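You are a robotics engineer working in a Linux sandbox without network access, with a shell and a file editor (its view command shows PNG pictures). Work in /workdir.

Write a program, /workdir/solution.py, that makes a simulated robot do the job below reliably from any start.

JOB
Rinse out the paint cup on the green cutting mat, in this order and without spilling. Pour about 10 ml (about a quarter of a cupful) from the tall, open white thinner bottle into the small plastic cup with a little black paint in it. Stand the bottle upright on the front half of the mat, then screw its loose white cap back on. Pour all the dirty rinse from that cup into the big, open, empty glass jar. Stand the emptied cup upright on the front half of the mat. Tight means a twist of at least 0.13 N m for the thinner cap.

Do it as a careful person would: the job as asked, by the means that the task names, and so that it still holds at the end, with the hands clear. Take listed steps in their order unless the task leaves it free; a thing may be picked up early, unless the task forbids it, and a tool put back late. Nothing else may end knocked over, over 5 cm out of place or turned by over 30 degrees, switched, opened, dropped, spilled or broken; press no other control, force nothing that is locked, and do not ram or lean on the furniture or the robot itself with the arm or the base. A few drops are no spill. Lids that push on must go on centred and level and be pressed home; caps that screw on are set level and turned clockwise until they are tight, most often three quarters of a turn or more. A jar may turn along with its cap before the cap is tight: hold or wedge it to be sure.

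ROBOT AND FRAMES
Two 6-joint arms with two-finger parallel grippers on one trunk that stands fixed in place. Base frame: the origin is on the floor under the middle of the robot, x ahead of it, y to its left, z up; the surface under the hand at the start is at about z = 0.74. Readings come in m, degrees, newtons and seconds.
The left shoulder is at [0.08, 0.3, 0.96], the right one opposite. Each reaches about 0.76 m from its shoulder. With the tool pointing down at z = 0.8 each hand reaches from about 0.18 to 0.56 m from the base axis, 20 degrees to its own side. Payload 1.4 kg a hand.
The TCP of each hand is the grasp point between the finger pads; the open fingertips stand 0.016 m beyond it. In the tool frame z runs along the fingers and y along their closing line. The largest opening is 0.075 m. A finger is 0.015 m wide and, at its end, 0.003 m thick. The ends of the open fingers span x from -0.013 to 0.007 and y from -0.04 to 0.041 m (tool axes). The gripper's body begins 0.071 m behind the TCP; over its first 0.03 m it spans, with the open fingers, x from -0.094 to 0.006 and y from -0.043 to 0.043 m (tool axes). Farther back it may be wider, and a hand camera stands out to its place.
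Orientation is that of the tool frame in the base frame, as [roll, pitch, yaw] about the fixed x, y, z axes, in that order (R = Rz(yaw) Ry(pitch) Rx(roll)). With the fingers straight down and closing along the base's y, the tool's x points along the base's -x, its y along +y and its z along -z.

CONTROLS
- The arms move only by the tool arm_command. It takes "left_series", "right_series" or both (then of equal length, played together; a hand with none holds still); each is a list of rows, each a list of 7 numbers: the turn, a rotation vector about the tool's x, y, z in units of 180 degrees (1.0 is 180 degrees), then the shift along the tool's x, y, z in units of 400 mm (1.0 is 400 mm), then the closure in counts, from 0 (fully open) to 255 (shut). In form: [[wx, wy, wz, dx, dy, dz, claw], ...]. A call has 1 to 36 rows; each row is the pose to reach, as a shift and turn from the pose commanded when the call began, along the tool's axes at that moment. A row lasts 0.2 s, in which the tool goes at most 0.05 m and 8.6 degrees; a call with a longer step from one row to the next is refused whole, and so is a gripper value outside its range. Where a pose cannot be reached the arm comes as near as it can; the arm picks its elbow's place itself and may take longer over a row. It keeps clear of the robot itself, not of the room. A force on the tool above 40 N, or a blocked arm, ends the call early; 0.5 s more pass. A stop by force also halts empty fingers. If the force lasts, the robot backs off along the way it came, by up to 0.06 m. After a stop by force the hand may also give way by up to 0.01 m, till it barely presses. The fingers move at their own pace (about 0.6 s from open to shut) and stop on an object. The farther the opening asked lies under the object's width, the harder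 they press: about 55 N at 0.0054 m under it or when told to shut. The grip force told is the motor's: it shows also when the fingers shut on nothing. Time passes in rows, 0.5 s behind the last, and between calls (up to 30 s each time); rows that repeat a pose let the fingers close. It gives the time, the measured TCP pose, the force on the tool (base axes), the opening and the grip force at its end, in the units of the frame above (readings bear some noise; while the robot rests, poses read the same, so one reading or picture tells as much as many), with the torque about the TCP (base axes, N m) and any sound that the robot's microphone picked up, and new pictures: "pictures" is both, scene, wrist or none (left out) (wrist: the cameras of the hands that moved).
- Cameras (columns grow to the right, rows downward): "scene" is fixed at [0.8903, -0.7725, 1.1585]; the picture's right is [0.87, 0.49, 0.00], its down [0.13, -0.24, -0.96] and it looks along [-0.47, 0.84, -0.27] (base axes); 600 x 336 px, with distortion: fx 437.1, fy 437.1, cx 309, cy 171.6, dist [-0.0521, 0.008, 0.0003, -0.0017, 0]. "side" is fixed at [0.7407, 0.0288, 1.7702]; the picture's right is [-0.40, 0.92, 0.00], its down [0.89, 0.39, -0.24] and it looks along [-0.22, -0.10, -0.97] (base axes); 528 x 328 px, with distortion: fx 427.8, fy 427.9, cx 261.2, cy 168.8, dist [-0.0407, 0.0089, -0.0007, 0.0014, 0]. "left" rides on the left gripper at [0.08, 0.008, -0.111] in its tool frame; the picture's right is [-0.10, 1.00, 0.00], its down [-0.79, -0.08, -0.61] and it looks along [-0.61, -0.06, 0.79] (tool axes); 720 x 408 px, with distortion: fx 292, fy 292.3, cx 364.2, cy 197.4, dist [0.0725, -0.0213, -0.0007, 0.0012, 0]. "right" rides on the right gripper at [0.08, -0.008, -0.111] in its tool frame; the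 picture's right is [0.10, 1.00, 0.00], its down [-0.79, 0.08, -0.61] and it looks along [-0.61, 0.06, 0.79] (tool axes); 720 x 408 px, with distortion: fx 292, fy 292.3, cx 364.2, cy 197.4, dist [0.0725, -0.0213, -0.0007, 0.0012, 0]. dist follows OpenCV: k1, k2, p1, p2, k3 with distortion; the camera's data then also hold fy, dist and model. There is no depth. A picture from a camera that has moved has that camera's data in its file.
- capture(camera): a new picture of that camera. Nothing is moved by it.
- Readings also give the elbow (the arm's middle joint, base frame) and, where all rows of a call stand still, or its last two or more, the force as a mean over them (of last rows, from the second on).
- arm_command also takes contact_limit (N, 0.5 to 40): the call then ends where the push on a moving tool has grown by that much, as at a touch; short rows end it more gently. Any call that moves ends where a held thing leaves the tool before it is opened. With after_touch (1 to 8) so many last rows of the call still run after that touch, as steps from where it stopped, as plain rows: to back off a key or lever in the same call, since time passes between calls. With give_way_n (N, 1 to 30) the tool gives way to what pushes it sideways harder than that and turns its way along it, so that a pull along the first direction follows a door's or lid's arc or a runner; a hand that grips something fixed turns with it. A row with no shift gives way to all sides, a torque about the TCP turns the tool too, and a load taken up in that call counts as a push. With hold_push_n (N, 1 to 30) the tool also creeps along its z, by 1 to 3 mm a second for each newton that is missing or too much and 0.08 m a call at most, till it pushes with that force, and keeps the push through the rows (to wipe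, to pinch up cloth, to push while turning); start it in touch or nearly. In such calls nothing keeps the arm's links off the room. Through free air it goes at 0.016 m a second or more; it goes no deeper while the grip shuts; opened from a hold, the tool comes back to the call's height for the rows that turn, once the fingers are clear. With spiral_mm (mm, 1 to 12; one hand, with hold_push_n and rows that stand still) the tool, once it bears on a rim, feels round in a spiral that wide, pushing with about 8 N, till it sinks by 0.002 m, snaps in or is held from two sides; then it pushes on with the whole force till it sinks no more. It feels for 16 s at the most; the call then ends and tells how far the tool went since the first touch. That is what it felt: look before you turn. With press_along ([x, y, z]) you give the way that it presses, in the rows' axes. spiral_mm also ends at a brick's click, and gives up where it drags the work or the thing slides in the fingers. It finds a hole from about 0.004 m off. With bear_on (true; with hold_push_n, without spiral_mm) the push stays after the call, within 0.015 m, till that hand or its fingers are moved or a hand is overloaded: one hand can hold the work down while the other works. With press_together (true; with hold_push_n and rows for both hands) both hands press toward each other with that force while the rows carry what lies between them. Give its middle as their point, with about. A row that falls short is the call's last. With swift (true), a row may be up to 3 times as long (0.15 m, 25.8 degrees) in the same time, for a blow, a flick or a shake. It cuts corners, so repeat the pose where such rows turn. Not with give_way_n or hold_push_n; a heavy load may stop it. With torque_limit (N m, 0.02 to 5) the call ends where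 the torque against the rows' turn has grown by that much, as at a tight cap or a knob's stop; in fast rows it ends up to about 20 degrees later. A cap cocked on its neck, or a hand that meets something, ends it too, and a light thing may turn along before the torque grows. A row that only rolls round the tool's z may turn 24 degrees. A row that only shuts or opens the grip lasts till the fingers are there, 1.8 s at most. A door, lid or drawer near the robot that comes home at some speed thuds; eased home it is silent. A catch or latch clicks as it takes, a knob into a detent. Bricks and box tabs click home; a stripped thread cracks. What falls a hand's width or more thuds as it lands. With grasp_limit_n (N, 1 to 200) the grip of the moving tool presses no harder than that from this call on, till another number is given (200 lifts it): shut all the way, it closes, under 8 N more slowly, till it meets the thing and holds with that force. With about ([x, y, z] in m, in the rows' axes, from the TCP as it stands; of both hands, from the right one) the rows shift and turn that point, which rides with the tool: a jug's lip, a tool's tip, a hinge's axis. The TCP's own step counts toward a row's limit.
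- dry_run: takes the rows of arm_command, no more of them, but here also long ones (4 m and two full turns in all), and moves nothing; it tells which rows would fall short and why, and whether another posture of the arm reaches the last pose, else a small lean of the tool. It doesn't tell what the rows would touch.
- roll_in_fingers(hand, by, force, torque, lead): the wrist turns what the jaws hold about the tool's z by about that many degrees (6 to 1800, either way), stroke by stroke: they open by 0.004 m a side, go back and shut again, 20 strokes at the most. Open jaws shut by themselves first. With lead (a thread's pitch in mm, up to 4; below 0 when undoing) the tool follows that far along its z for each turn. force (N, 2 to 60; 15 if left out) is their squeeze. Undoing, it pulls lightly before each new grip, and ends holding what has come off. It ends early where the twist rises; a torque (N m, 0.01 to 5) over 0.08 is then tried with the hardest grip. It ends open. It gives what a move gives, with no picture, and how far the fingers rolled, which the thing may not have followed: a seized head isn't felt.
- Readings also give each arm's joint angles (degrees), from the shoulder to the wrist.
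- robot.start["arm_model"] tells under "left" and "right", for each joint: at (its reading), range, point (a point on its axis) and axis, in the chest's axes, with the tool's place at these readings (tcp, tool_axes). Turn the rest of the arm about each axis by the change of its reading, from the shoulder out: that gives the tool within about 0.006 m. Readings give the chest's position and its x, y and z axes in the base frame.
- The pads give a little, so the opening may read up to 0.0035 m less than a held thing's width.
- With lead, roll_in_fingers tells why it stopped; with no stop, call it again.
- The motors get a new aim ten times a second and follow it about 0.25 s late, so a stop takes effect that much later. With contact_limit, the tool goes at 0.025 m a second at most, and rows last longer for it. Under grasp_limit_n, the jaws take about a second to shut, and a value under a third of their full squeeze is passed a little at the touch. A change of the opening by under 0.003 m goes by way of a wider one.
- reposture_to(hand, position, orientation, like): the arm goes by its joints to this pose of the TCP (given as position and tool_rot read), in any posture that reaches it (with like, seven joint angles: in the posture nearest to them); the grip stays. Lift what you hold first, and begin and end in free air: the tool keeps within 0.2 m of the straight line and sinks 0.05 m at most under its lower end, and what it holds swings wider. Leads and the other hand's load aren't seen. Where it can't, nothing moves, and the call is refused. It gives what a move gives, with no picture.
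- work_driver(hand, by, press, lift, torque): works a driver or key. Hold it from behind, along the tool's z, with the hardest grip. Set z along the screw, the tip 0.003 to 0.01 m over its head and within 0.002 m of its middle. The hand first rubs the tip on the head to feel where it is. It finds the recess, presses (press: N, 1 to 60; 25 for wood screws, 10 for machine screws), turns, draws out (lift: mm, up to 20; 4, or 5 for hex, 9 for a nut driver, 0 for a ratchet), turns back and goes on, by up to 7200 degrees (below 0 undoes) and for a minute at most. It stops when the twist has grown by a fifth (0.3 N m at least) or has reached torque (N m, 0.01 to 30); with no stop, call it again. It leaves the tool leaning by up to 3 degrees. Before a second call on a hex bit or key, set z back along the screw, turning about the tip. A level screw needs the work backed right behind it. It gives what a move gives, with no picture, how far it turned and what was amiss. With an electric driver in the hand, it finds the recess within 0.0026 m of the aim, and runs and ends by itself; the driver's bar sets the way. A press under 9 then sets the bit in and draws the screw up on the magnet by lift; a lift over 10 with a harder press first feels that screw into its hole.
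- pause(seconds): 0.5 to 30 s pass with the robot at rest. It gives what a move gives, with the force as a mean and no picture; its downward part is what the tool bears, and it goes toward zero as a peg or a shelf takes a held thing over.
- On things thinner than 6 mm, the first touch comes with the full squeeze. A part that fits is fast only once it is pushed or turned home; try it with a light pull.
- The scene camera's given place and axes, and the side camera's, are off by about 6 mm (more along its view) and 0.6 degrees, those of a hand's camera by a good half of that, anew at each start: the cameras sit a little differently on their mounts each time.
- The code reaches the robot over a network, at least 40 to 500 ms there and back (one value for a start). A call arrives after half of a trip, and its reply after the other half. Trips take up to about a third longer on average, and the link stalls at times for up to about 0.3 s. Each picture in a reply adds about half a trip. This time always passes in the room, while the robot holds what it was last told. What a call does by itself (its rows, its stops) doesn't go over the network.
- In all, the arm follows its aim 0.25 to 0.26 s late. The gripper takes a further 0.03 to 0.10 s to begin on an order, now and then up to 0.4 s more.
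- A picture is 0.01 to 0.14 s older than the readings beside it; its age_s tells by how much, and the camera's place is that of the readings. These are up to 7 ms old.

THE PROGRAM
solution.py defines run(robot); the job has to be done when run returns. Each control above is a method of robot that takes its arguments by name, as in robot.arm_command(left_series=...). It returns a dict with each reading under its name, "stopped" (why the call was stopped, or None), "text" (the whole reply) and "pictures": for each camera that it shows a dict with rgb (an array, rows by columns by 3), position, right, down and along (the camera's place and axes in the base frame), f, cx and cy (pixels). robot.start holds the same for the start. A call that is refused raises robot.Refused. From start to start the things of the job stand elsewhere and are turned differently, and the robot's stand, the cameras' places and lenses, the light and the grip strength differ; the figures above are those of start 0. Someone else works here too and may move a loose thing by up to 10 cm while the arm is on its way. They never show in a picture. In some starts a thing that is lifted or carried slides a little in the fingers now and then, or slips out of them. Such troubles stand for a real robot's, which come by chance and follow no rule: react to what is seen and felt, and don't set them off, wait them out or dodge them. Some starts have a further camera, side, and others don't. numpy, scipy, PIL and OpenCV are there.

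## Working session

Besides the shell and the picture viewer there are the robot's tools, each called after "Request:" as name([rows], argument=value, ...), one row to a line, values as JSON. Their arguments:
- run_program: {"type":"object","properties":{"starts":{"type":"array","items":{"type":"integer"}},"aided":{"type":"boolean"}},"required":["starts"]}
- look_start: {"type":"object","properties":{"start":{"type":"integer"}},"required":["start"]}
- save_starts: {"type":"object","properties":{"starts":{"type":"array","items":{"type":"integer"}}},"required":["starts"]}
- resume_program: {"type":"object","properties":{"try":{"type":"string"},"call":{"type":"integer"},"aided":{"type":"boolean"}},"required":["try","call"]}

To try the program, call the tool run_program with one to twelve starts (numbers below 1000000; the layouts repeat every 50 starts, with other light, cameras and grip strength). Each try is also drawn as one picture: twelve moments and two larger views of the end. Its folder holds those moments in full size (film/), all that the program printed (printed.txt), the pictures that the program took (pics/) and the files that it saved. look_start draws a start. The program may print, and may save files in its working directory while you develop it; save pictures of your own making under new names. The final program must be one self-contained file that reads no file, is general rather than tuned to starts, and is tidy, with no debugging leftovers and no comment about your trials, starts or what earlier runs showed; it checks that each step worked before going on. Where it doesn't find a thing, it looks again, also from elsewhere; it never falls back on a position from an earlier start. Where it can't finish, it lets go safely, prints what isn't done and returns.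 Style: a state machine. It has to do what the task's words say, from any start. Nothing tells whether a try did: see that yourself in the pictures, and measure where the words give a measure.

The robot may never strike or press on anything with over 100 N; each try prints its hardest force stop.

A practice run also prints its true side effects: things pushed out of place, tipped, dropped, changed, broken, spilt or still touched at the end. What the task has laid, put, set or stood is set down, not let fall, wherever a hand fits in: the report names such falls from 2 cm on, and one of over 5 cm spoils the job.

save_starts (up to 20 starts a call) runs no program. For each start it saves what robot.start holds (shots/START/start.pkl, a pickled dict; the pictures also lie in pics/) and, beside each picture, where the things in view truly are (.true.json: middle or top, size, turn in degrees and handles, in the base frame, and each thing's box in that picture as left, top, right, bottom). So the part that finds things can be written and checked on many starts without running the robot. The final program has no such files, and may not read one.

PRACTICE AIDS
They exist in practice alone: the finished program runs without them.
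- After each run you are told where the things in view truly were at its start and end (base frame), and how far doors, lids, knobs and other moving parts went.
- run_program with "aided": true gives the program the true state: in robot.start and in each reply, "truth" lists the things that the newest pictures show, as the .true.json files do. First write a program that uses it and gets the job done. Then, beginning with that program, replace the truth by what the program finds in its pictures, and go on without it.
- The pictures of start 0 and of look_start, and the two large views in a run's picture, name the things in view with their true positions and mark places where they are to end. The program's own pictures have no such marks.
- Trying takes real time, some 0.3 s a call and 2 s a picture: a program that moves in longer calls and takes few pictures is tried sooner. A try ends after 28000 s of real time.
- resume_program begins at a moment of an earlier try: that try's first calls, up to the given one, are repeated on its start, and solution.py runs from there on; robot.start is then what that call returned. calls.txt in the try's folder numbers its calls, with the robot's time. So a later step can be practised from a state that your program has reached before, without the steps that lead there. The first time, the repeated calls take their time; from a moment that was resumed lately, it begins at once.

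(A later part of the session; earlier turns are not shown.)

```bash
cd /workdir && ls && wc -l src/* dev/e4.py && cat src/a_base.py src/b_vision.py
```

```text
dev
ld.py
mont.py
pics
runs
shots
solution.py
src
start0
v
  116 src/a_base.py
  357 src/b_vision.py
  248 src/c_arm.py
   68 src/d_world.py
   22 dev/e4.py
  811 total
"""Rinse out a paint cup: pour thinner into it, cap the bottle, empty the cup into the jar.

Places are given in the mat's frame: its axes follow the printed grid, x and y are close to
those of the robot's base, and z is the height over the mat. Every picture from a hand camera
is located on that grid, which also calibrates the arm. The things are solids of revolution
and are found by their outlines. Lengths are in metres; angles are in degrees, except for
joint angles and rotation vectors, which are in radians.
"""
import itertools

import cv2
import numpy as np
from scipy import ndimage
from scipy.spatial import cKDTree
from scipy.spatial.transform import Rotation

TABLE_HEIGHT = 0.742
GRID_PITCH = 0.0254
UP = np.array([0.0, 0.0, 1.0])


class Setback(Exception):
    """A step did not work; the state machine decides how to go on."""


# --------------------------------------------------------------------------- geometry

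def rotation(vector):
    return cv2.Rodrigues(np.asarray(vector, float).reshape(3, 1))[0]


def rotation_vector(matrix):
    return Rotation.from_matrix(matrix).as_rotvec()


def about_y(degrees):
    return rotation([0, np.radians(degrees), 0])


def about_z(degrees):
    return rotation([0, 0, np.radians(degrees)])


def pose(axes, place):
    result = np.eye(4)
    result[:3, :3], result[:3, 3] = axes, place
    return result


def standing(xy, z=0.0):
    return pose(np.eye(3), [xy[0], xy[1], z])


def inverse(frame):
    return pose(frame[:3, :3].T, -frame[:3, :3].T @ frame[:3, 3])


def transform(frame, points):
    return np.asarray(points) @ frame[:3, :3].T + frame[:3, 3]


def shifted(frame, shift):
    return pose(frame[:3, :3], frame[:3, 3] + shift)


def turned(frame, turn, pivot):
    return pose(turn @ frame[:3, :3], pivot + turn @ (frame[:3, 3] - pivot))


def nudged(frame, twist):
    """The frame shifted by twist[:3] and turned about its own origin by twist[3:]."""
    return pose(rotation(twist[3:]) @ frame[:3, :3], frame[:3, 3] + twist[:3])


def twist_between(start, end):
    turn = cv2.Rodrigues(end[:3, :3] @ start[:3, :3].T)[0].ravel()
    return np.concatenate([end[:3, 3] - start[:3, 3], turn])


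def unit(vectors):
    return vectors / (np.linalg.norm(vectors, axis=-1, keepdims=True) + 1e-12)


def distance(a, b):
    return float(np.linalg.norm(np.subtract(a, b)))


def direction(heading):
    return about_z(heading)[:, 0]


def heading_of(vector):
    return float(np.degrees(np.arctan2(vector[1], vector[0])))


def tilt_of(frame):
    return float(np.degrees(np.arccos(np.clip(frame[2, 2], -1, 1))))


def aligning(a, b):
    """The shortest turn that takes the unit vector a to the unit vector b."""
    axis = np.cross(a, b)
    return rotation(unit(axis) * np.arctan2(np.linalg.norm(axis), a @ b))


def tool_axes(heading, pitch):
    """Fingers along the heading, pitch below level, closing level, camera underneath."""
    return about_z(heading) @ about_y(90 + pitch)


def tool_at(place, heading, pitch, point=(0, 0, 0)):
    """The tool pose that has the given point of the tool frame at the place."""
    axes = tool_axes(heading, pitch)
    return pose(axes, place - axes @ point)


# --------------------------------------------------------------------------- pictures

FULL_OPENING = 0.075
# Sections through a finger, in the tool frame: z, x of the back edge, thickness.
FINGER_SECTIONS = np.array([(0.016, -0.009, 0.003), (-0.014, -0.033, 0.007), (-0.034, -0.052, 0.015),
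                            (-0.045, -0.070, 0.020), (-0.053, -0.094, 0.023), (-0.070, -0.094, 0.025)])
FINGER_FRONT = 0.007
PALM_Z = -0.060


class View:
    """One picture with the camera's model and pose."""

    def __init__(self, picture):
        self.rgb = np.asarray(picture["rgb"], np.float32)
        self.matrix = np.array([[picture["f"], 0, picture["cx"]],
                                [0, picture.get("fy", picture["f"]), picture["cy"]], [0, 0, 1.0]])
        self.distortion = np.asarray(picture.get("dist", np.zeros(5)), float)
        axes = np.array([picture["right"], picture["down"], picture["along"]]).T
        self.pose = pose(Rotation.from_matrix(axes).as_matrix(), picture["position"] - TABLE_HEIGHT * UP)
        self.smooth = cv2.GaussianBlur(self.rgb, (0, 0), 0.8)
        # Red over green is low on the mat and on its lines, and high on all else, even on glass.
        self.pale = np.minimum(self.smooth[..., 0] / (self.smooth[..., 1] + 3), 1)
        self.tool, self.opening = None, FULL_OPENING
        self.hand_mask = np.zeros(self.pale.shape, np.float32)

    def project(self, points):
        local = (np.asarray(points) - self.pose[:3, 3]) @ self.pose[:3, :3]
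        depth = np.maximum(local[..., 2], 1e-3)
        x, y = local[..., 0] / depth, local[..., 1] / depth
        k1, k2, p1, p2, k3 = self.distortion
        xc, yc = np.clip(x, -1.4, 1.4), np.clip(y, -1.0, 1.0)
        r2 = xc * xc + yc * yc
        gain = 1 + r2 * (k1 + r2 * (k2 + r2 * k3))
        u = x * gain + 2 * p1 * xc * yc + p2 * (r2 + 2 * xc * xc)
        v = y * gain + 2 * p2 * xc * yc + p1 * (r2 + 2 * yc * yc)
        return np.stack([u, v], -1) * self.matrix.diagonal()[:2] + self.matrix[:2, 2]

    def rays(self, pixels):
        """Lines of sight in the camera's own axes."""
        flat = cv2.undistortPointsIter(np.asarray(pixels, float).reshape(-1, 1, 2), self.matrix,
                                       self.distortion, None, None, (3, 20, 1e-6)).reshape(-1, 2)
        return np.column_stack([flat, np.ones(len(flat))])

    @staticmethod
    def sample(image, pixels, outside=None):
        lead = pixels.shape[:-1]
        flat = np.clip(pixels.reshape(-1, 2), -1e4, 1e4).astype(np.float32)
        padded = np.zeros((len(flat) // 1024 + 1, 1024, 2), np.float32)
        padded.reshape(-1, 2)[:len(flat)] = flat
        border = cv2.BORDER_REPLICATE if outside is None else cv2.BORDER_CONSTANT
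        values = cv2.remap(image, padded, None, cv2.INTER_LINEAR, borderMode=border, borderValue=outside or 0)
        return values.reshape((-1,) + image.shape[2:])[:len(flat)].reshape(lead + image.shape[2:])

    def attach(self, tool, opening):
        """Marks where the camera's own fingers (1) and palm (2) cover the picture."""
        self.tool, self.opening = tool, opening
        parts = [(1, [(x, side * (opening / 2 + y), z) for z, back, thick in pair
                      for x in (FINGER_FRONT, back) for y in (0, thick)])
                 for side in (-1, 1) for pair in zip(FINGER_SECTIONS, FINGER_SECTIONS[1:])]
        parts.append((2, list(itertools.product((FINGER_FRONT, -0.094), (-0.05, 0.05), (PALM_Z, -0.11)))))
        mask = np.zeros(self.pale.shape, np.uint8)
        for value, corners in parts:
            pixels = np.clip(self.project(transform(tool, corners)), -5000, 5000)
            cv2.fillConvexPoly(mask, cv2.convexHull(pixels.round().astype(np.int32)), value)
        self.hand_mask = cv2.dilate(mask, np.ones((7, 7), np.uint8)).astype(np.float32)

    def sees(self, points):
        """Which of the points are in the picture and not behind the camera's own hand."""
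        cover = self.sample(self.hand_mask, self.project(points), outside=2)
        if self.tool is None:
            return cover < 0.1
        between = np.abs((points - self.tool[:3, 3]) @ self.tool[:3, 1]) < self.opening / 2 + 0.002
        return cover < np.where(between, 1.1, 0.1)

    def mat_mask(self):
        green, blue = self.smooth[..., 1], self.smooth[..., 2]
        return (self.pale < 0.62) & (green > 0.9 * blue) & (green > 15)


# --------------------------------------------------------------------------- the mat's grid

def grid_line_pixels(view):
    """Points on the mat's thin bright lines, with the lines' directions."""
    image = view.rgb[..., 1] + 0.5 * view.rgb[..., 2]
    smooth, ground = cv2.GaussianBlur(image, (0, 0), 1.0), cv2.GaussianBlur(image, (0, 0), 4.0)
    gy, gx = np.gradient(smooth)
    second = np.array([[1, -2, 1]], np.float32)
    xx, yy, xy = cv2.filter2D(smooth, -1, second), cv2.filter2D(smooth, -1, second.T), np.gradient(gx, axis=0)
    root = np.hypot((xx - yy) / 2, xy)
    across, along = (xx + yy) / 2 - root, (xx + yy) / 2 + root
    angle = 0.5 * np.arctan2(2 * xy, xx - yy) + np.pi / 2
    nx, ny = np.cos(angle), np.sin(angle)
    step = -(gx * nx + gy * ny) / np.minimum(across, -1e-6)
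    keep = ndimage.binary_erosion(view.mat_mask(), iterations=3)
    keep &= (-across > 0.02 * ground + 0.5) & (np.abs(along) < -0.4 * across) & (np.abs(step) < 0.55)
    rows, columns = np.nonzero(keep)
    pixels = np.column_stack([columns + (step * nx)[keep], rows + (step * ny)[keep]])
    return pixels, np.column_stack([-ny[keep], nx[keep]])


def on_mat(camera, rays):
    lines = rays @ camera[:3, :3].T
    return camera[:2, 3] - lines[:, :2] * (camera[2, 3] / np.minimum(lines[:, 2:], -0.01))


def jacobian(function, x, step=1e-5):
    value = function(x)
    return value, np.stack([(function(x + step * e) - value) / step for e in np.eye(len(x))], -1)


def square_up(camera, rays, ahead, pivot):
    """Turns the camera about the pivot until the lines seen run along the x and y axes."""
    planes = unit(np.cross(rays, ahead))
    for scale in np.repeat([0.08, 0.04, 0.02], 5):
        normals = planes @ camera[:3, :3].T
        axis = np.eye(3)[np.abs(normals[:, :2]).argmin(1)]
        miss, slope = (normals * axis).sum(1), np.cross(normals, axis)
        weighted = slope.T / (1 + (miss / scale) ** 2) ** 2
        camera = turned(camera, rotation(-np.linalg.solve(weighted @ slope + np.eye(3), weighted @ miss)), pivot)
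    return camera


def locate_on_grid(view, spread, pivot, origin):
    """Fits the camera's pose to the grid, beginning at view.pose with the covariance spread.

    origin is a crossing of the grid, or None while none is fixed. Gives the pose, its
    information matrix and the origin, or None where too little of the grid shows.
    """
    pixels, tangents = grid_line_pixels(view)
    if len(pixels) < 150:
        return None
    rays, ahead, beside = (view.rays(pixels + step) for step in (0, tangents, tangents[:, ::-1] * (1, -1)))
    uncalibrated = np.trace(spread[3:, 3:]) > np.radians(1.5) ** 2
    camera = square_up(view.pose, rays, ahead, pivot) if uncalibrated else view.pose
    places = on_mat(camera, rays)
    course = np.abs(unit(on_mat(camera, ahead) - places))
    family = np.eye(2, dtype=bool)[course.argmin(1)]
    pixel_size = np.abs(on_mat(camera, beside) - places)[family]
    keep = (course.min(1) < 0.25) & (pixel_size < 0.004) & (pixel_size > 1e-4) & (rays @ camera[2, :3] < -0.12)
    if family[keep].sum(0).min() < (200 if uncalibrated else 30):
        return None
    rays, family, pixel_size, offsets = rays[keep], family[keep], pixel_size[keep], places[keep] - camera[:2, 3]

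    scales = 1 + np.linspace(-1, 1, 61) * (0.025 if uncalibrated else 0.005) / max(camera[2, 3], 0.03)
    waves = np.array([[np.exp(2j * np.pi * scale * offsets[family[:, k], k] / GRID_PITCH).sum() for k in (0, 1)]
                      for scale in scales])
    best = np.abs(waves).sum(1).argmax()
    crossing = camera[:2, 3] + np.angle(waves[best]) / (2 * np.pi) * GRID_PITCH
    origin = crossing if origin is None else origin
    slide = (origin - crossing + GRID_PITCH / 2) % GRID_PITCH - GRID_PITCH / 2
    camera = shifted(camera, [*slide, camera[2, 3] * (scales[best] - 1)])

    prior = np.linalg.inv(spread)
    trust = min(2.0, 1500 / len(rays))
    for scale in np.repeat([2.0, 1.0, 0.6], 3):
        lines, slope = jacobian(lambda twist: (on_mat(nudged(camera, twist), rays) - origin)[family], np.zeros(6))
        miss = ((lines + GRID_PITCH / 2) % GRID_PITCH - GRID_PITCH / 2) / pixel_size
        slope /= pixel_size[:, None]
        weighted = trust * slope.T / (1 + (miss / scale) ** 2) ** 2
        information = weighted @ slope
        pull = prior @ twist_between(camera, view.pose)
        camera = nudged(camera, np.linalg.solve(information + prior, pull - weighted @ miss))
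    return (camera, information, origin) if np.mean(np.abs(miss) < 0.8) > 0.55 else None


# --------------------------------------------------------------------------- outlines

BORDER, CREASE, LINE = range(3)


class Shape:
    """A solid of revolution about z.

    profile holds (radius, z) from foot to top. Each ring is (radius, z, first, last, kind): an
    edge that shows from first to last degrees on either side of the direction to the camera.
    """

    def __init__(self, profile, rings, spacing):
        self.profile = np.array(profile) / 1000
        self.radius, self.height = self.profile.max(0)
        sides = []
        for a, b in zip(self.profile, self.profile[1:]):
            count = int(distance(a, b) / spacing + 0.5)
            sides += [(*(a + (b - a) * (k + 0.5) / count), *unit(b - a)) for k in range(count)]
        self.sides = np.array(sides)
        arcs = []
        for radius, z, first, last, kind in rings:
            count = max(2, int(np.radians(last - first) * radius / 1000 / spacing))
            angles = np.radians(first + (last - first) * (np.arange(count) + 0.5) / count)
            arcs += [(radius / 1000, z / 1000, sign * angle, kind) for angle in angles for sign in (-1, 1)]
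        self.arcs = np.array(arcs)
        self.kinds = np.concatenate([np.full(2 * len(sides), BORDER), self.arcs[:, 3].astype(int)])

    def radius_at(self, z):
        return np.interp(z, self.profile[:, 1], self.profile[:, 0])

    def edges(self, eye):
        """Points on the edges seen from eye (any leading axes), and the edges' directions there."""
        facing = np.arctan2(eye[..., 1:2], eye[..., 0:1])
        r, z, dr, dz = np.tile(self.sides, (2, 1)).T
        hand = np.repeat([-1, 1], len(self.sides))
        cosine = (r - dr / dz * (z - eye[..., 2:3])) / (np.hypot(eye[..., 0:1], eye[..., 1:2]) + 1e-6)
        angle = facing + hand * np.arccos(np.clip(cosine, -1, 1))
        angle = np.concatenate([angle, facing + self.arcs[:, 2]], -1)
        r, z = np.concatenate([r, self.arcs[:, 0]]), np.concatenate([z, self.arcs[:, 1]])
        dr, dz = (np.pad(hand * part, (0, len(self.arcs))) for part in (dr, dz))
        around = np.arange(len(r)) >= len(hand)
        c, s, one = np.cos(angle), np.sin(angle), np.ones_like(angle)
        return (np.stack([r * c, r * s, z * one], -1),
                np.stack([dr * c - around * s, dr * s + around * c, dz * one], -1))

    def surface(self):
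        """A sparse cloud of points on the surface."""
        levels = np.linspace(0, self.height, int(self.height / 0.02) + 2)
        return np.array([self.radius_at(z) * direction(a) + z * UP for z in levels for a in range(0, 360, 36)])

    def gap(self, points):
        """Roughly how far points, given in the shape's own frame, lie outside it."""
        radial, z = np.hypot(points[:, 0], points[:, 1]), points[:, 2]
        beside, beyond = radial - self.radius_at(z), np.maximum(z - self.height, -z)
        return np.where((beside > 0) & (beyond > 0), np.hypot(beside, beyond), np.maximum(beside, beyond))


BOTTLE = Shape([(29.8, 5), (30, 133), (29.2, 139.5), (27, 145), (23.5, 150.5), (19, 154.5), (13, 158),
                (12.6, 161), (12.4, 178)],
               [(29, 1, 0, 70, BORDER), (30.2, 136, 0, 65, CREASE), (30.2, 120, 0, 65, CREASE),
                (12.3, 178, 0, 180, CREASE)], 0.003)
CAP = Shape([(15, 0), (15, 16)], [(15, 0, 0, 80, BORDER), (14.7, 16, 0, 80, CREASE), (14.7, 16, 95, 180, BORDER)],
            0.0015)
CUP = Shape([(16.2, 0), (20.6, 36), (22, 38)], [(16.2, 0, 0, 70, BORDER), (21.3, 37.6, 0, 180, LINE)], 0.002)
JAR = Shape([(34, 4), (34, 70), (28, 82), (28, 92)], [(33, 1, 0, 70, BORDER), (27, 92, 0, 180, LINE)], 0.004)


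def edge_pixels(view, points, tangents):
    """Where edges lie in the picture, and their normals, which point outward on a border."""
    pixels = view.project(points)
    along = unit(view.project(points + 1e-4 * tangents) - pixels)
    return pixels, along[..., ::-1] * (-1, 1)


def edge_candidates(view, pixels, normals, kinds, reach):
    """The strongest edges across each model edge: their offsets in pixels and strengths (0 to 1)."""
    steps = np.arange(-reach - 2, reach + 2.01, 0.5)
    across = pixels[:, None] + steps[:, None] * normals[:, None]
    along = (normals[:, ::-1] * (1, -1))[:, None]
    colour = np.mean([view.sample(view.smooth, across + k * along) for k in (-1, 0, 1)], 0)
    colour = ndimage.gaussian_filter1d(colour, 1.0, axis=1)
    change = colour[:, 2:] - colour[:, :-2]
    level = ndimage.uniform_filter1d(colour, 13, axis=1)[:, 1:-1] + 12
    response = np.linalg.norm(change / level, axis=-1)
    red = np.pad(colour[..., 0], ((0, 0), (2, 2)), "edge")
    ridge = np.maximum(2 * red[:, 3:-3] - red[:, 6:] - red[:, :-6], 0) / level[..., 0]
    response = np.where((kinds == LINE)[:, None], ridge, response)
    before, peak, after = response[:, :-2], response[:, 1:-1], response[:, 2:]
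    offsets = steps[2:-2] + 0.25 * (after - before) / np.maximum(2 * peak - before - after, 1e-6)
    strengths = np.where((peak >= before) & (peak > after), peak ** 2 / (peak ** 2 + 0.1 ** 2), 0)
    order = np.argsort(-strengths, 1)[:, :6]
    return np.take_along_axis(offsets, order, 1).clip(-99, 99), np.take_along_axis(strengths, order, 1)


def match_edges(slope, offsets, strengths, x, widths):
    """Moves x (in units of its prior spread) so that the model's edges meet the candidates."""
    start = x
    for width in widths:
        misses = offsets - (slope @ x)[:, None]
        votes = strengths * np.exp(-0.5 * (misses / width) ** 2)
        shares = votes / (votes.sum(1, keepdims=True) + 0.15)
        weighted = 0.3 * slope.T / width ** 2
        x = np.linalg.solve(weighted * shares.sum(1) @ slope + np.eye(len(start)),
                            weighted @ (shares * offsets).sum(1))
    support = (strengths * np.exp(-0.5 * (offsets - (slope @ x)[:, None]) ** 2)).max(1)
    return x, support


def fit_edges(views, model, spread):
    """Finds the parameters at which model(view, x) -> (points, tangents, kinds) fits the views.

    The parameters are expected near zero, within spread. Gives them and the share of the
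    model's visible edges that the pictures bear out.
    """
    spread = np.asarray(spread, float)
    x, support = np.zeros(len(spread)), np.zeros(1)
    for stage in range(3):
        parts = []
        for view in views:
            points, tangents, kinds = model(view, x * spread)
            seen = view.sees(points)
            if seen.sum() < 10:
                continue
            pixels, normals = edge_pixels(view, points[seen], tangents[seen])
            _, motion = jacobian(lambda y: view.project(model(view, y * spread)[0][seen]), x, 1e-2)
            slope = np.einsum("nij,ni->nj", motion, normals)
            reach = 4 if stage else int(np.clip(2.5 * np.median(np.linalg.norm(slope, axis=1)), 4, 30))
            offsets, strengths = edge_candidates(view, pixels, normals, kinds[seen], reach)
            parts.append((slope, offsets + (slope @ x)[:, None], strengths))
        if not parts:
            return np.zeros(len(spread)), 0.0
        slope, offsets, strengths = (np.concatenate(part) for part in zip(*parts))
        starts = [x]
        if stage == 0:
            guesses = np.random.default_rng(0).normal(size=(800, len(x))) * np.linspace(0.3, 1.3, 800)[:, None]
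            misses = (offsets[::2] - (guesses @ slope[::2].T)[..., None]).astype(np.float32)
            merit = (strengths[::2] / (1 + (misses / 2.5) ** 2)).max(2).sum(1)
            starts += list(guesses[np.argsort(-merit)[:8]])
        widths = np.repeat([1.5, 1.0, 0.7] if stage else [3.0, 2.0, 1.2], 3)
        x, support = max((match_edges(slope, offsets, strengths, start, widths) for start in starts),
                         key=lambda result: result[1].sum() - result[0] @ result[0])
    return x * spread, float(support.mean())


def fit_shape(views, shape, frame, shift, lift=0.0, lean=0.0, pivot=0.0):
    """Refines a shape's pose; gives the pose and how well it is borne out (0 to 1).

    It may be off by about shift across its axis and lift along it, and lean by about lean
    degrees about the point of its axis at the height pivot.
    """
    def placed(x):
        return frame @ shifted(turned(np.eye(4), rotation([x[3], x[4], 0]), pivot * UP), x[:3])

    def model(view, x):
        where = placed(x)
        points, tangents = shape.edges(transform(inverse(where), view.pose[:3, 3]))
        return transform(where, points), tangents @ where[:3, :3].T, shape.kinds

    x, support = fit_edges(views, model, [shift, shift, lift, np.radians(lean), np.radians(lean)])
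    return placed(x), support


# Edges of a finger that its camera sees (mm): both ends as (x, distance behind the pad, z), and a count.
FINGER_EDGES = [((-4, -0.2, 15), (-35, 1.3, -16), 16), ((6, 0, 4), (8.5, 1.6, -48.7), 12),
                ((8.5, 1.3, 13.2), (8.3, 6.2, -14), 12), ((8.3, 6.2, -14), (8.4, 22.6, -54), 16),
                ((5.2, 0.5, 16.3), (5.5, 1.7, 16.6), 3)]
RACK_EDGE = ((7, -30, -63.6), (7, -2, -63.6), 20)
RAIL_EDGE = ((-1, -33, -69.8), (-1, -15, -69.8), 12)


def fit_mount(pictures, mount):
    """The camera's true pose in the tool frame, from where the open fingers show in its pictures."""
    views = [View(picture) for picture in pictures]
    for view in views:
        view.pose = mount
    points, tangents = [], []
    camera_side = np.sign(mount[1, 3])
    for side, own_edge in ((camera_side, RACK_EDGE), (-camera_side, RAIL_EDGE)):
        for first, last, count in FINGER_EDGES + [own_edge]:
            a, b = (np.array([first, last]) / 1000 + (0, FULL_OPENING / 2, 0)) * (1, side, 1)
            points += [a + (b - a) * (k + 0.5) / count for k in range(count)]
            tangents += [unit(b - a)] * count

    def model(_, x):
        return transform(nudged(np.eye(4), x), points), np.array(tangents), np.full(len(points), CREASE)

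    x, support = fit_edges(views, model, [0.003] * 3 + [0.004] * 3)
    return inverse(nudged(np.eye(4), x)) @ mount if support > 0.45 else mount
```

```bash
cd /workdir && cat src/c_arm.py src/d_world.py dev/e4.py; cat ld.py mont.py dev/f1.py
```

```text
# --------------------------------------------------------------------------- arms

JOINTS = [0, 1, 3, 4, 5, 6]
# How far each joint trails its command while it slides against its friction.
FRICTION_LAG = np.radians([0.14, 0.65, 0.40, 0.22, 0.18, 0.20])
# Calibration terms: joint offsets, sag of the pitch joints, play, the base's shift, the camera's seat.
OFFSET, SAG, PLAY, BASE, SEAT = slice(0, 6), slice(6, 12), slice(12, 18), slice(18, 21), slice(21, 27)
CALIBRATION_SPREAD = np.concatenate([np.radians([0.4, 0.7, 0.9, 2.5, 2.5, 2.5]), np.radians([0, 0.4, 0.4, 0.4, 0.4, 0]),
                                     np.radians([0.1, 0.08, 0.1, 0.12, 0.15, 0.15]), [0.006, 0.006, 0.002],
                                     [0.0006] * 3, np.radians([0.3] * 3)])


class Arm:
    """Kinematics and calibration of one arm. Joint angles q are true ones unless called a reading."""

    def __init__(self, side, start):
        self.side = side
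        model = start["arm_model"][side]
        chest = pose(np.array(start["chest axes"]).T, start["chest position"] - TABLE_HEIGHT * UP)
        self.home = np.radians(model["at"])[JOINTS]
        self.limits = np.radians(model["range"])[JOINTS].T
        self.axes = unit(np.array(model["axis"])[JOINTS]) @ chest[:3, :3].T
        self.points = transform(chest, np.array(model["point"])[JOINTS])
        self.home_tool = chest @ pose(Rotation.from_matrix(np.array(model["tool_axes"]).T).as_matrix(), model["tcp"])
        self.terms, self.covariance = np.zeros(len(CALIBRATION_SPREAD)), np.diag(CALIBRATION_SPREAD ** 2)
        self.reading = self.home
        self.read(start)
        self.mount = None
        self.command, self.sliding = self.reading.copy(), np.zeros(6)
        self.claw = 0
        self.held, self.grip = None, None

    def chain(self, q):
        """Tool poses, Jacobians and points on the joint axes for rows of joint angles."""
        turn, shift = np.tile(np.eye(3), (len(q), 1, 1)), np.zeros((len(q), 3))
        axes, points = [], []
        for axis, point, angle in zip(self.axes, self.points, (q - self.home).T):
            axes.append(turn @ axis)
            points.append(turn @ point + shift)
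            turn = turn @ Rotation.from_rotvec(angle[:, None] * axis).as_matrix()
            shift = points[-1] - turn @ point
        tools = np.tile(np.eye(4), (len(q), 1, 1))
        tools[:, :3, :3], tools[:, :3, 3] = turn, shift
        tools = tools @ self.home_tool
        axes, points = np.stack(axes, 1), np.stack(points, 1)
        slopes = np.concatenate([np.cross(axes, tools[:, None, :3, 3] - points), axes], 2)
        return tools, slopes.transpose(0, 2, 1), points

    def tool_for(self, q):
        return shifted(self.chain(q[None])[0][0], self.terms[BASE])

    def solve(self, goals):
        """Joint angles for tool poses, and by how many degrees each stays inside the arm's limits."""
        goals = np.array(goals).reshape(-1, 4, 4)
        places = goals[:, :3, 3] - self.terms[BASE]
        q = np.tile(self.home, (len(goals), 1))
        reach, home_reach = places - self.points[0], self.home_tool[:3, 3] - self.points[0]
        q[:, 0] += self.axes[0, 2] * (np.arctan2(reach[:, 1], reach[:, 0]) - np.arctan2(*home_reach[1::-1]))
        low, high = self.limits.copy()
        low[2] = np.radians(22)  # keeps the elbow bent
        weights = np.array([1, 1, 1, 0.2, 0.2, 0.2])
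        busy = np.ones(len(goals), bool)
        for _ in range(30):
            tools, slopes, _ = self.chain(q[busy])
            turns = Rotation.from_matrix(goals[busy, :3, :3] @ tools[:, :3, :3].transpose(0, 2, 1)).as_rotvec()
            miss = np.column_stack([places[busy] - tools[:, :3, 3], turns]) * weights
            size = np.linalg.norm(miss, axis=1)
            slopes = (slopes * weights[:, None]).transpose(0, 2, 1)
            damping = (1e-7 + 0.05 * size ** 2)[:, None, None] * np.eye(6)
            step = np.linalg.solve(slopes @ slopes.transpose(0, 2, 1) + damping, slopes @ miss[..., None])[..., 0]
            q[busy] = np.clip(q[busy] + step / np.maximum(1, 2 * np.abs(step).max(1, keepdims=True)), low, high)
            busy[busy] = size > 1e-4
            if not busy.any():
                break
        return q, np.where(busy, -1, np.degrees(np.minimum(q - low, high - q).min(1)))

    def offsets(self, q):
        """True joint angles less their readings, and how that varies with the sag terms."""
        lever = self.chain(q)[1][:, 2] / 0.3
        return self.terms[OFFSET] + self.terms[SAG] * lever + self.terms[PLAY], lever

    def read(self, reply):
        joints = np.radians(reply[self.side + "_joint angles"])[JOINTS]
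        tools, slopes, _ = self.chain(joints[None])
        slope = slopes[0, :3]
        miss = reply[self.side + "_position"] - TABLE_HEIGHT * UP - tools[0, :3, 3]
        joints += slope.T @ np.linalg.solve(slope @ slope.T + 0.02 * np.eye(3), miss)
        kept = np.ones(len(self.terms))
        kept[PLAY] = 0.95 * np.exp(-np.abs(joints - self.reading) / np.radians(15))
        self.terms *= kept
        self.covariance = self.covariance * np.outer(kept, kept) + np.diag((1 - kept ** 2) * CALIBRATION_SPREAD ** 2)
        self.reading = joints
        self.opening = reply[self.side + "_gripper_width"]
        self.force = np.array(reply[self.side + "_force"])
        self.torque = np.array(reply[self.side + "_ft_torque"])

    @property
    def q(self):
        return self.reading + self.offsets(self.reading[None])[0][0]

    @property
    def tool(self):
        return self.tool_for(self.q)

    def camera_for(self, tool):
        return tool @ nudged(np.eye(4), self.terms[SEAT]) @ self.mount

    def camera_slope(self):
        """How the camera's pose changes with the calibration terms."""
        tool, slope = self.tool, np.zeros((6, len(self.terms)))
        joints = self.chain(self.q[None])[1][0]
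        slope[:, OFFSET] = slope[:, PLAY] = joints
        slope[:, SAG] = joints * self.offsets(self.reading[None])[1]
        slope[:3, BASE] = np.eye(3)
        slope[:, SEAT] = np.kron(np.eye(2), tool[:3, :3])
        slope[:3] += np.cross(slope[3:].T, (self.camera_for(tool) - tool)[:3, 3]).T
        return slope

    def locate(self, picture, origin):
        """Makes a view of a picture from this hand, and learns from the grid in it."""
        view = View(picture)
        view.pose = self.camera_for(self.tool)
        slope = self.camera_slope()
        floor = np.diag([0.0001] * 3 + [0.0003] * 3) ** 2
        found = locate_on_grid(view, slope @ self.covariance @ slope.T + floor, self.tool[:3, 3], origin)
        if found:
            camera, information, origin = found
            noise = np.linalg.inv(information + np.eye(6)) + floor
            before = self.terms.copy()
            for _ in range(3):
                slope = self.camera_slope()
                gain = self.covariance @ slope.T @ np.linalg.inv(slope @ self.covariance @ slope.T + noise)
                miss = twist_between(self.camera_for(self.tool), camera)
                self.terms = before + gain @ (miss + slope @ (self.terms - before))
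            self.covariance = self.covariance - gain @ slope @ self.covariance
        view.pose, view.on_grid = self.camera_for(self.tool), bool(found)
        view.attach(self.tool, self.opening)
        return view, origin

    def commands(self, path):
        """What to command so that the joints, trailing by their friction, follow the path."""
        readings, result = path - self.offsets(path)[0], []
        for previous, reading in zip([self.reading, *readings], readings):
            self.sliding = np.clip(self.sliding + (reading - previous) / np.radians(0.15), -1, 1)
            result.append(reading + FRICTION_LAG * self.sliding)
        return np.array(result)

    def rows(self, commands):
        tools = self.chain(np.vstack([self.command, commands]))[0]
        steps = inverse(tools[0]) @ tools[1:]
        self.command = commands[-1].copy()
        return [[*map(float, rotation_vector(step[:3, :3]) / np.pi), *map(float, step[:3, 3] / 0.4), self.claw]
                for step in steps]

    def timed(self, route, pace):
        """Joint angles, one set a row, that run through the route with a soft start and stop.

        At pace 1 the tool goes up to 0.035 m or 6 degrees in a row.
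        """
        route = np.vstack([self.q, route])
        fine = np.vstack([np.linspace(a, b, 12, endpoint=False) for a, b in zip(route, route[1:])] + [route[-1]])
        tools = self.chain(fine)[0]
        twists = np.array([twist_between(a, b) for a, b in zip(tools, tools[1:])])
        effort = np.max([np.linalg.norm(twists[:, :3], axis=1) / 0.035,
                         np.linalg.norm(twists[:, 3:], axis=1) / np.radians(6),
                         np.abs(np.diff(fine, axis=0)).max(1) / np.radians(10)], 0)
        along = np.concatenate([[0], np.cumsum(effort / pace + 1e-9)])
        count = int(along[-1] + min(3, 1 + 3 * along[-1]))
        speeds = np.minimum(np.minimum(np.arange(count), np.arange(count)[::-1]) + 1, 3)
        marks = np.cumsum(speeds) / speeds.sum() * along[-1]
        return np.column_stack([np.interp(marks, along, joint) for joint in fine.T])


def straight(start, end, point=(0, 0, 0)):
    """Poses from start (left out) to end that carry the given point of the frame along a line."""
    a, b = transform(start, point), transform(end, point)
    turn = twist_between(start, end)[3:]
    count = int(max(distance(a, b) / 0.015, np.linalg.norm(turn) / np.radians(6))) + 1
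    result = []
    for share in np.arange(1, count + 1) / count:
        axes = rotation(share * turn) @ start[:3, :3]
        result.append(pose(axes, a + share * (b - a) - axes @ point))
    return result


def through(*poses):
    return [step for start, end in zip(poses, poses[1:]) for step in straight(start, end)]


class Body:
    """Moves the arms and takes their pictures."""

    def __init__(self, robot):
        self.robot = robot
        self.left, self.right = self.arms = [Arm(side, robot.start) for side in ("left", "right")]
        self.time = robot.start["time"]
        self.origin = None

    def other(self, arm):
        return self.left if arm is self.right else self.right

    def send(self, **arguments):
        try:
            reply = self.robot.arm_command(**arguments)
        except self.robot.Refused as refusal:
            raise Setback(f"a move was refused ({refusal})") from refusal
        self.time = reply["time"]
        for arm in self.arms:
            arm.read(reply)
        return reply

    def play(self, paths, learn=0.5, rest=0, **options):
        """Plays timed paths. The share learn of a miss at their end is made up for from then on."""
        count = max(map(len, paths.values())) + rest
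        paths = {arm: np.pad(path, ((0, count - len(path)), (0, 0)), "edge") for arm, path in paths.items()}
        commands = {arm: arm.commands(path) for arm, path in paths.items()}
        for first in range(0, count, 36):
            series = {arm.side + "_series": arm.rows(commands[arm][first:first + 36]) for arm in paths}
            reply = self.send(**series, **options)
            if reply["stopped"]:
                for arm in paths:
                    arm.command, arm.sliding = arm.reading.copy(), np.zeros(6)
                raise Setback(f"a move was stopped ({reply['stopped']})")
        for arm, path in paths.items():
            arm.command += learn * np.clip(arm.q - path[-1], -0.02, 0.02)
        return reply

    def follow(self, arm, poses, pace=1.0, **options):
        route, margins = arm.solve(poses)
        if margins.min() < 0:
            raise Setback(f"the {arm.side} arm cannot reach along its way")
        return self.play({arm: arm.timed(route, pace)}, **options)

    def move(self, arm, goal, pace=1.0, **options):
        return self.follow(arm, straight(arm.tool, goal), pace, **options)

    def set_grip(self, arm, opening, force=200):
        arm.claw = int(round(255 * (1 - opening / FULL_OPENING)))
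        self.send(**{arm.side + "_series": arm.rows(np.tile(arm.command, (2, 1)))}, grasp_limit_n=force)

    def picture(self, arm):
        return self.robot.capture(camera=arm.side)["pictures"][arm.side]

    def look(self, arm, picture=None):
        view, self.origin = arm.locate(picture or self.picture(arm), self.origin)
        return view


# --------------------------------------------------------------------------- what is on the mat

SHAPES = {"bottle": BOTTLE, "cap": CAP, "cup": CUP, "spare cup": CUP, "jar": JAR}
CELL = GRID_PITCH / 10


def cells_in(low, high, step=CELL):
    return np.stack(np.meshgrid(np.arange(low[0], high[0], step), np.arange(low[1], high[1], step), [0.0],
                                indexing="ij"), -1)[:, :, 0]


def mat_bounds(views):
    """The corners of the green patch on the table, or None where no view shows it."""
    cells = cells_in((0.2, -0.7), (1.0, 0.7), 0.004)
    votes = np.zeros(cells.shape[:2])
    for view in views:
        votes += view.sees(cells) * (view.sample(view.mat_mask().astype(np.float32), view.project(cells)) - 0.3)
    labels, count = ndimage.label(ndimage.binary_opening(votes > 0, iterations=2))
    sizes = np.bincount(labels.ravel(), minlength=2)[1:]
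    if sizes.max() < 500:
        return None
    patch = np.isin(labels, 1 + np.nonzero(sizes > 0.2 * sizes.max())[0])
    xs, ys = cells[patch.sum(1) > 12, 0, 0], cells[0, patch.sum(0) > 6, 1]
    return np.array([xs[0], ys[0]]), np.array([xs[-1], ys[-1]])


def outline_scores(views, shape, places):
    """For each place, how well the views show the shape standing there against the mat."""
    scores = np.full(len(places), -1.0)
    opaque = shape in (BOTTLE, CAP)
    cloud = shape.surface() * (0.8, 0.8, 0.9)
    alive = np.arange(len(places))
    for view in views:
        covered = view.sample(view.pale, view.project(places[alive, None] + cloud[::3]), outside=1) > 0.4
        alive = alive[covered.mean(1) > (0.85 if opaque else 0.5)]
    total, count = np.zeros(len(alive)), np.zeros(len(alive))
    for view in views if len(alive) else []:
        points, tangents = (part[:, shape.kinds != CREASE][:, ::3] for part in shape.edges(view.pose[:3, 3] - places[alive]))
        points = points + places[alive, None]
        pixels, normals = edge_pixels(view, points, tangents)
        inner, middle, outer = (view.sample(view.pale, pixels + k * normals) for k in (-2, 0, 3))
        line = shape.kinds[shape.kinds != CREASE][::3] == LINE
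        merit = np.clip((np.where(line, middle, np.maximum(inner, middle) / 2 + inner / 2) - outer) / 0.3, -1, 1)
        bright = view.sample(view.smooth, pixels - 2.5 * normals).min(-1) > 90
        if opaque:
            merit = np.where(bright, merit + 0.15, -0.3)
        elif shape is JAR:
            merit = np.where(bright, np.minimum(merit, 0), merit)
        seen = view.sees(points)
        total += (merit * seen).sum(1)
        count += np.maximum(seen.sum(1), 0.6 * seen.shape[1])
    scores[alive] = total / np.maximum(count, 1)
    return scores


def candidates(views, shape, low, high, count):
    """The best places for a standing shape between two corners, as (score, support, pose)."""
    places = cells_in(low, high).reshape(-1, 3)
    scores = outline_scores(views, shape, places)
    found = []
    while len(found) < count and len(scores) and scores.max() > 0.1:
        best = scores.argmax()
        frame, support = fit_shape(views, shape, standing(places[best]), 0.002)
        found.append((scores[best], support, frame))
        scores[np.linalg.norm(places - places[best], axis=1) < 1.6 * shape.radius] = -1
    return found


def look_pose(arm, target, reach, elevation, heading, dip=15):
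    axes = tool_axes(heading, elevation + 37.7 - dip)
    camera = target - reach * (about_z(heading) @ about_y(elevation))[:, 0]
    return pose(axes, camera - axes @ arm.mount[:3, 3])

def run(robot):
    import pickle
    b = Body(robot); views=[]; out=[]
    for arm in b.arms:
        v = View(robot.start['pictures'][arm.side]); arm.mount = inverse(arm.tool) @ v.pose; v.attach(arm.tool, arm.opening); views.append(v)
    views += [View(p) for n,p in robot.start['pictures'].items() if n not in ('left','right')]
    lo, hi = mat_bounds(views); print(lo.round(3), hi.round(3))
    c = np.array([lo[0] + 0.12, (lo[1] + hi[1]) / 2, 0])
    for dy, hd, el in ((0.13, 0, 48), (0.08, 45, 52)):
        paths={}
        for arm, sg in ((b.left, 1), (b.right, -1)):
            q, m = arm.solve(look_pose(arm, c + (0, sg * dy, 0), 0.42, el, -sg * hd))
            if m[0] < 0: print('unreachable', arm.side, hd)
            paths[arm] = arm.timed(q, 1)
        r = b.play(paths, rest=1, pictures='wrist'); out.append(r)
        print([np.degrees(a.q - paths[a][-1]).round(2).tolist() for a in b.arms])
    pickle.dump(dict(start=robot.start, replies=out), open('data.pkl', 'wb'))
import pickle, json, glob, numpy as np
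def start(i): return pickle.load(open(f'/workdir/shots/{i}/start.pkl','rb'))
def truth(i):
    out={}
    for f in sorted(glob.glob(f'/workdir/shots/{i}/pics/*.true.json')):
        for t in json.load(open(f))['things']:
            k=(t['name'],tuple(t.get('centre',t.get('top',[]))))
            out.setdefault(k,dict(t,cams=[]))['cams'].append(f.split('_')[-1].split('.')[0])
    return list(out.values())
import sys, cv2, numpy as np
from ld import *
def mont(ims, cols, name):
    h=max(i.shape[0] for i in ims); w=max(i.shape[1] for i in ims)
    rows=(len(ims)+cols-1)//cols
    o=np.zeros((rows*h,cols*w,3),np.uint8)
    for k,i in enumerate(ims):
        if i.ndim==2: i=np.dstack([i]*3)
        o[k//cols*h:k//cols*h+i.shape[0],k%cols*w:k%cols*w+i.shape[1]]=i
    cv2.imwrite(name,o[...,::-1])
def proj(c,P):
    P=np.atleast_2d(P)-np.array(c['position'])
    R=np.array([c['right'],c['down'],c['along']])
    q=P@R.T
    x=q[:,0]/q[:,2]; y=q[:,1]/q[:,2]
    k1,k2,p1,p2,k3=c['dist']; r=x*x+y*y; g=1+k1*r+k2*r*r+k3*r**3
    return np.c_[c['f']*(x*g+2*p1*x*y+p2*(r+2*x*x))+c['cx'], c['fy']*(y*g+p1*(r+2*y*y)+2*p2*x*y)+c['cy']]
def load(run):
    d=pickle.load(open(glob.glob(f'/workdir/runs/{run}*/data.pkl')[0],'rb'))
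    last=d['start']
    for l in d['log']:
        if 'left_position' in l: last=l
        else:
            for k,v in last.items():
                if k not in l and k!='pictures': l[k]=v
    return d
import sys; sys.path[:0]=['/workdir','/workdir/dev']
from mont import *
for f in ('a_base','b_vision'): exec(open(f'/workdir/src/{f}.py').read())
np.set_printoptions(suppress=True,linewidth=200)
def rp(r,h): return pose(Rotation.from_euler('xyz', r[h + '_tool_rot'], degrees=True).as_matrix(), r[h + '_position']-TABLE_HEIGHT*UP)
def tv(s,h):
    v=View(s['pictures'][h]); v.pose=inverse(rp(s,h))@v.pose; return v
if __name__=='__main__':
  for h,oy,items in (('right',695,[('y',-.0375,[(467,760),(475,800),(465,930),(435,1100),(462,800),(310,1060),(290,1090)]),('y',.0375,[(850,782),(835,820),(832,930),(843,1200),(860,810),(1025,1130)]),('x',.005,[(385,845),(170,1005),(95,1090),(445,1112),(600,1120),(935,875),(1130,1075),(1200,1170)])]),):
    v=tv(start(0),h)
    for ax,val,pts in items:
        uv=(np.array(pts)-[0,oy])/2.5+[100,130]; d=v.rays(uv)@v.pose[:3,:3].T; k='xyz'.index(ax)
        print(((v.pose[:3,3]+d*((val-v.pose[k,3])/d[:,k])[:,None])*1000).round(1).tolist())
```

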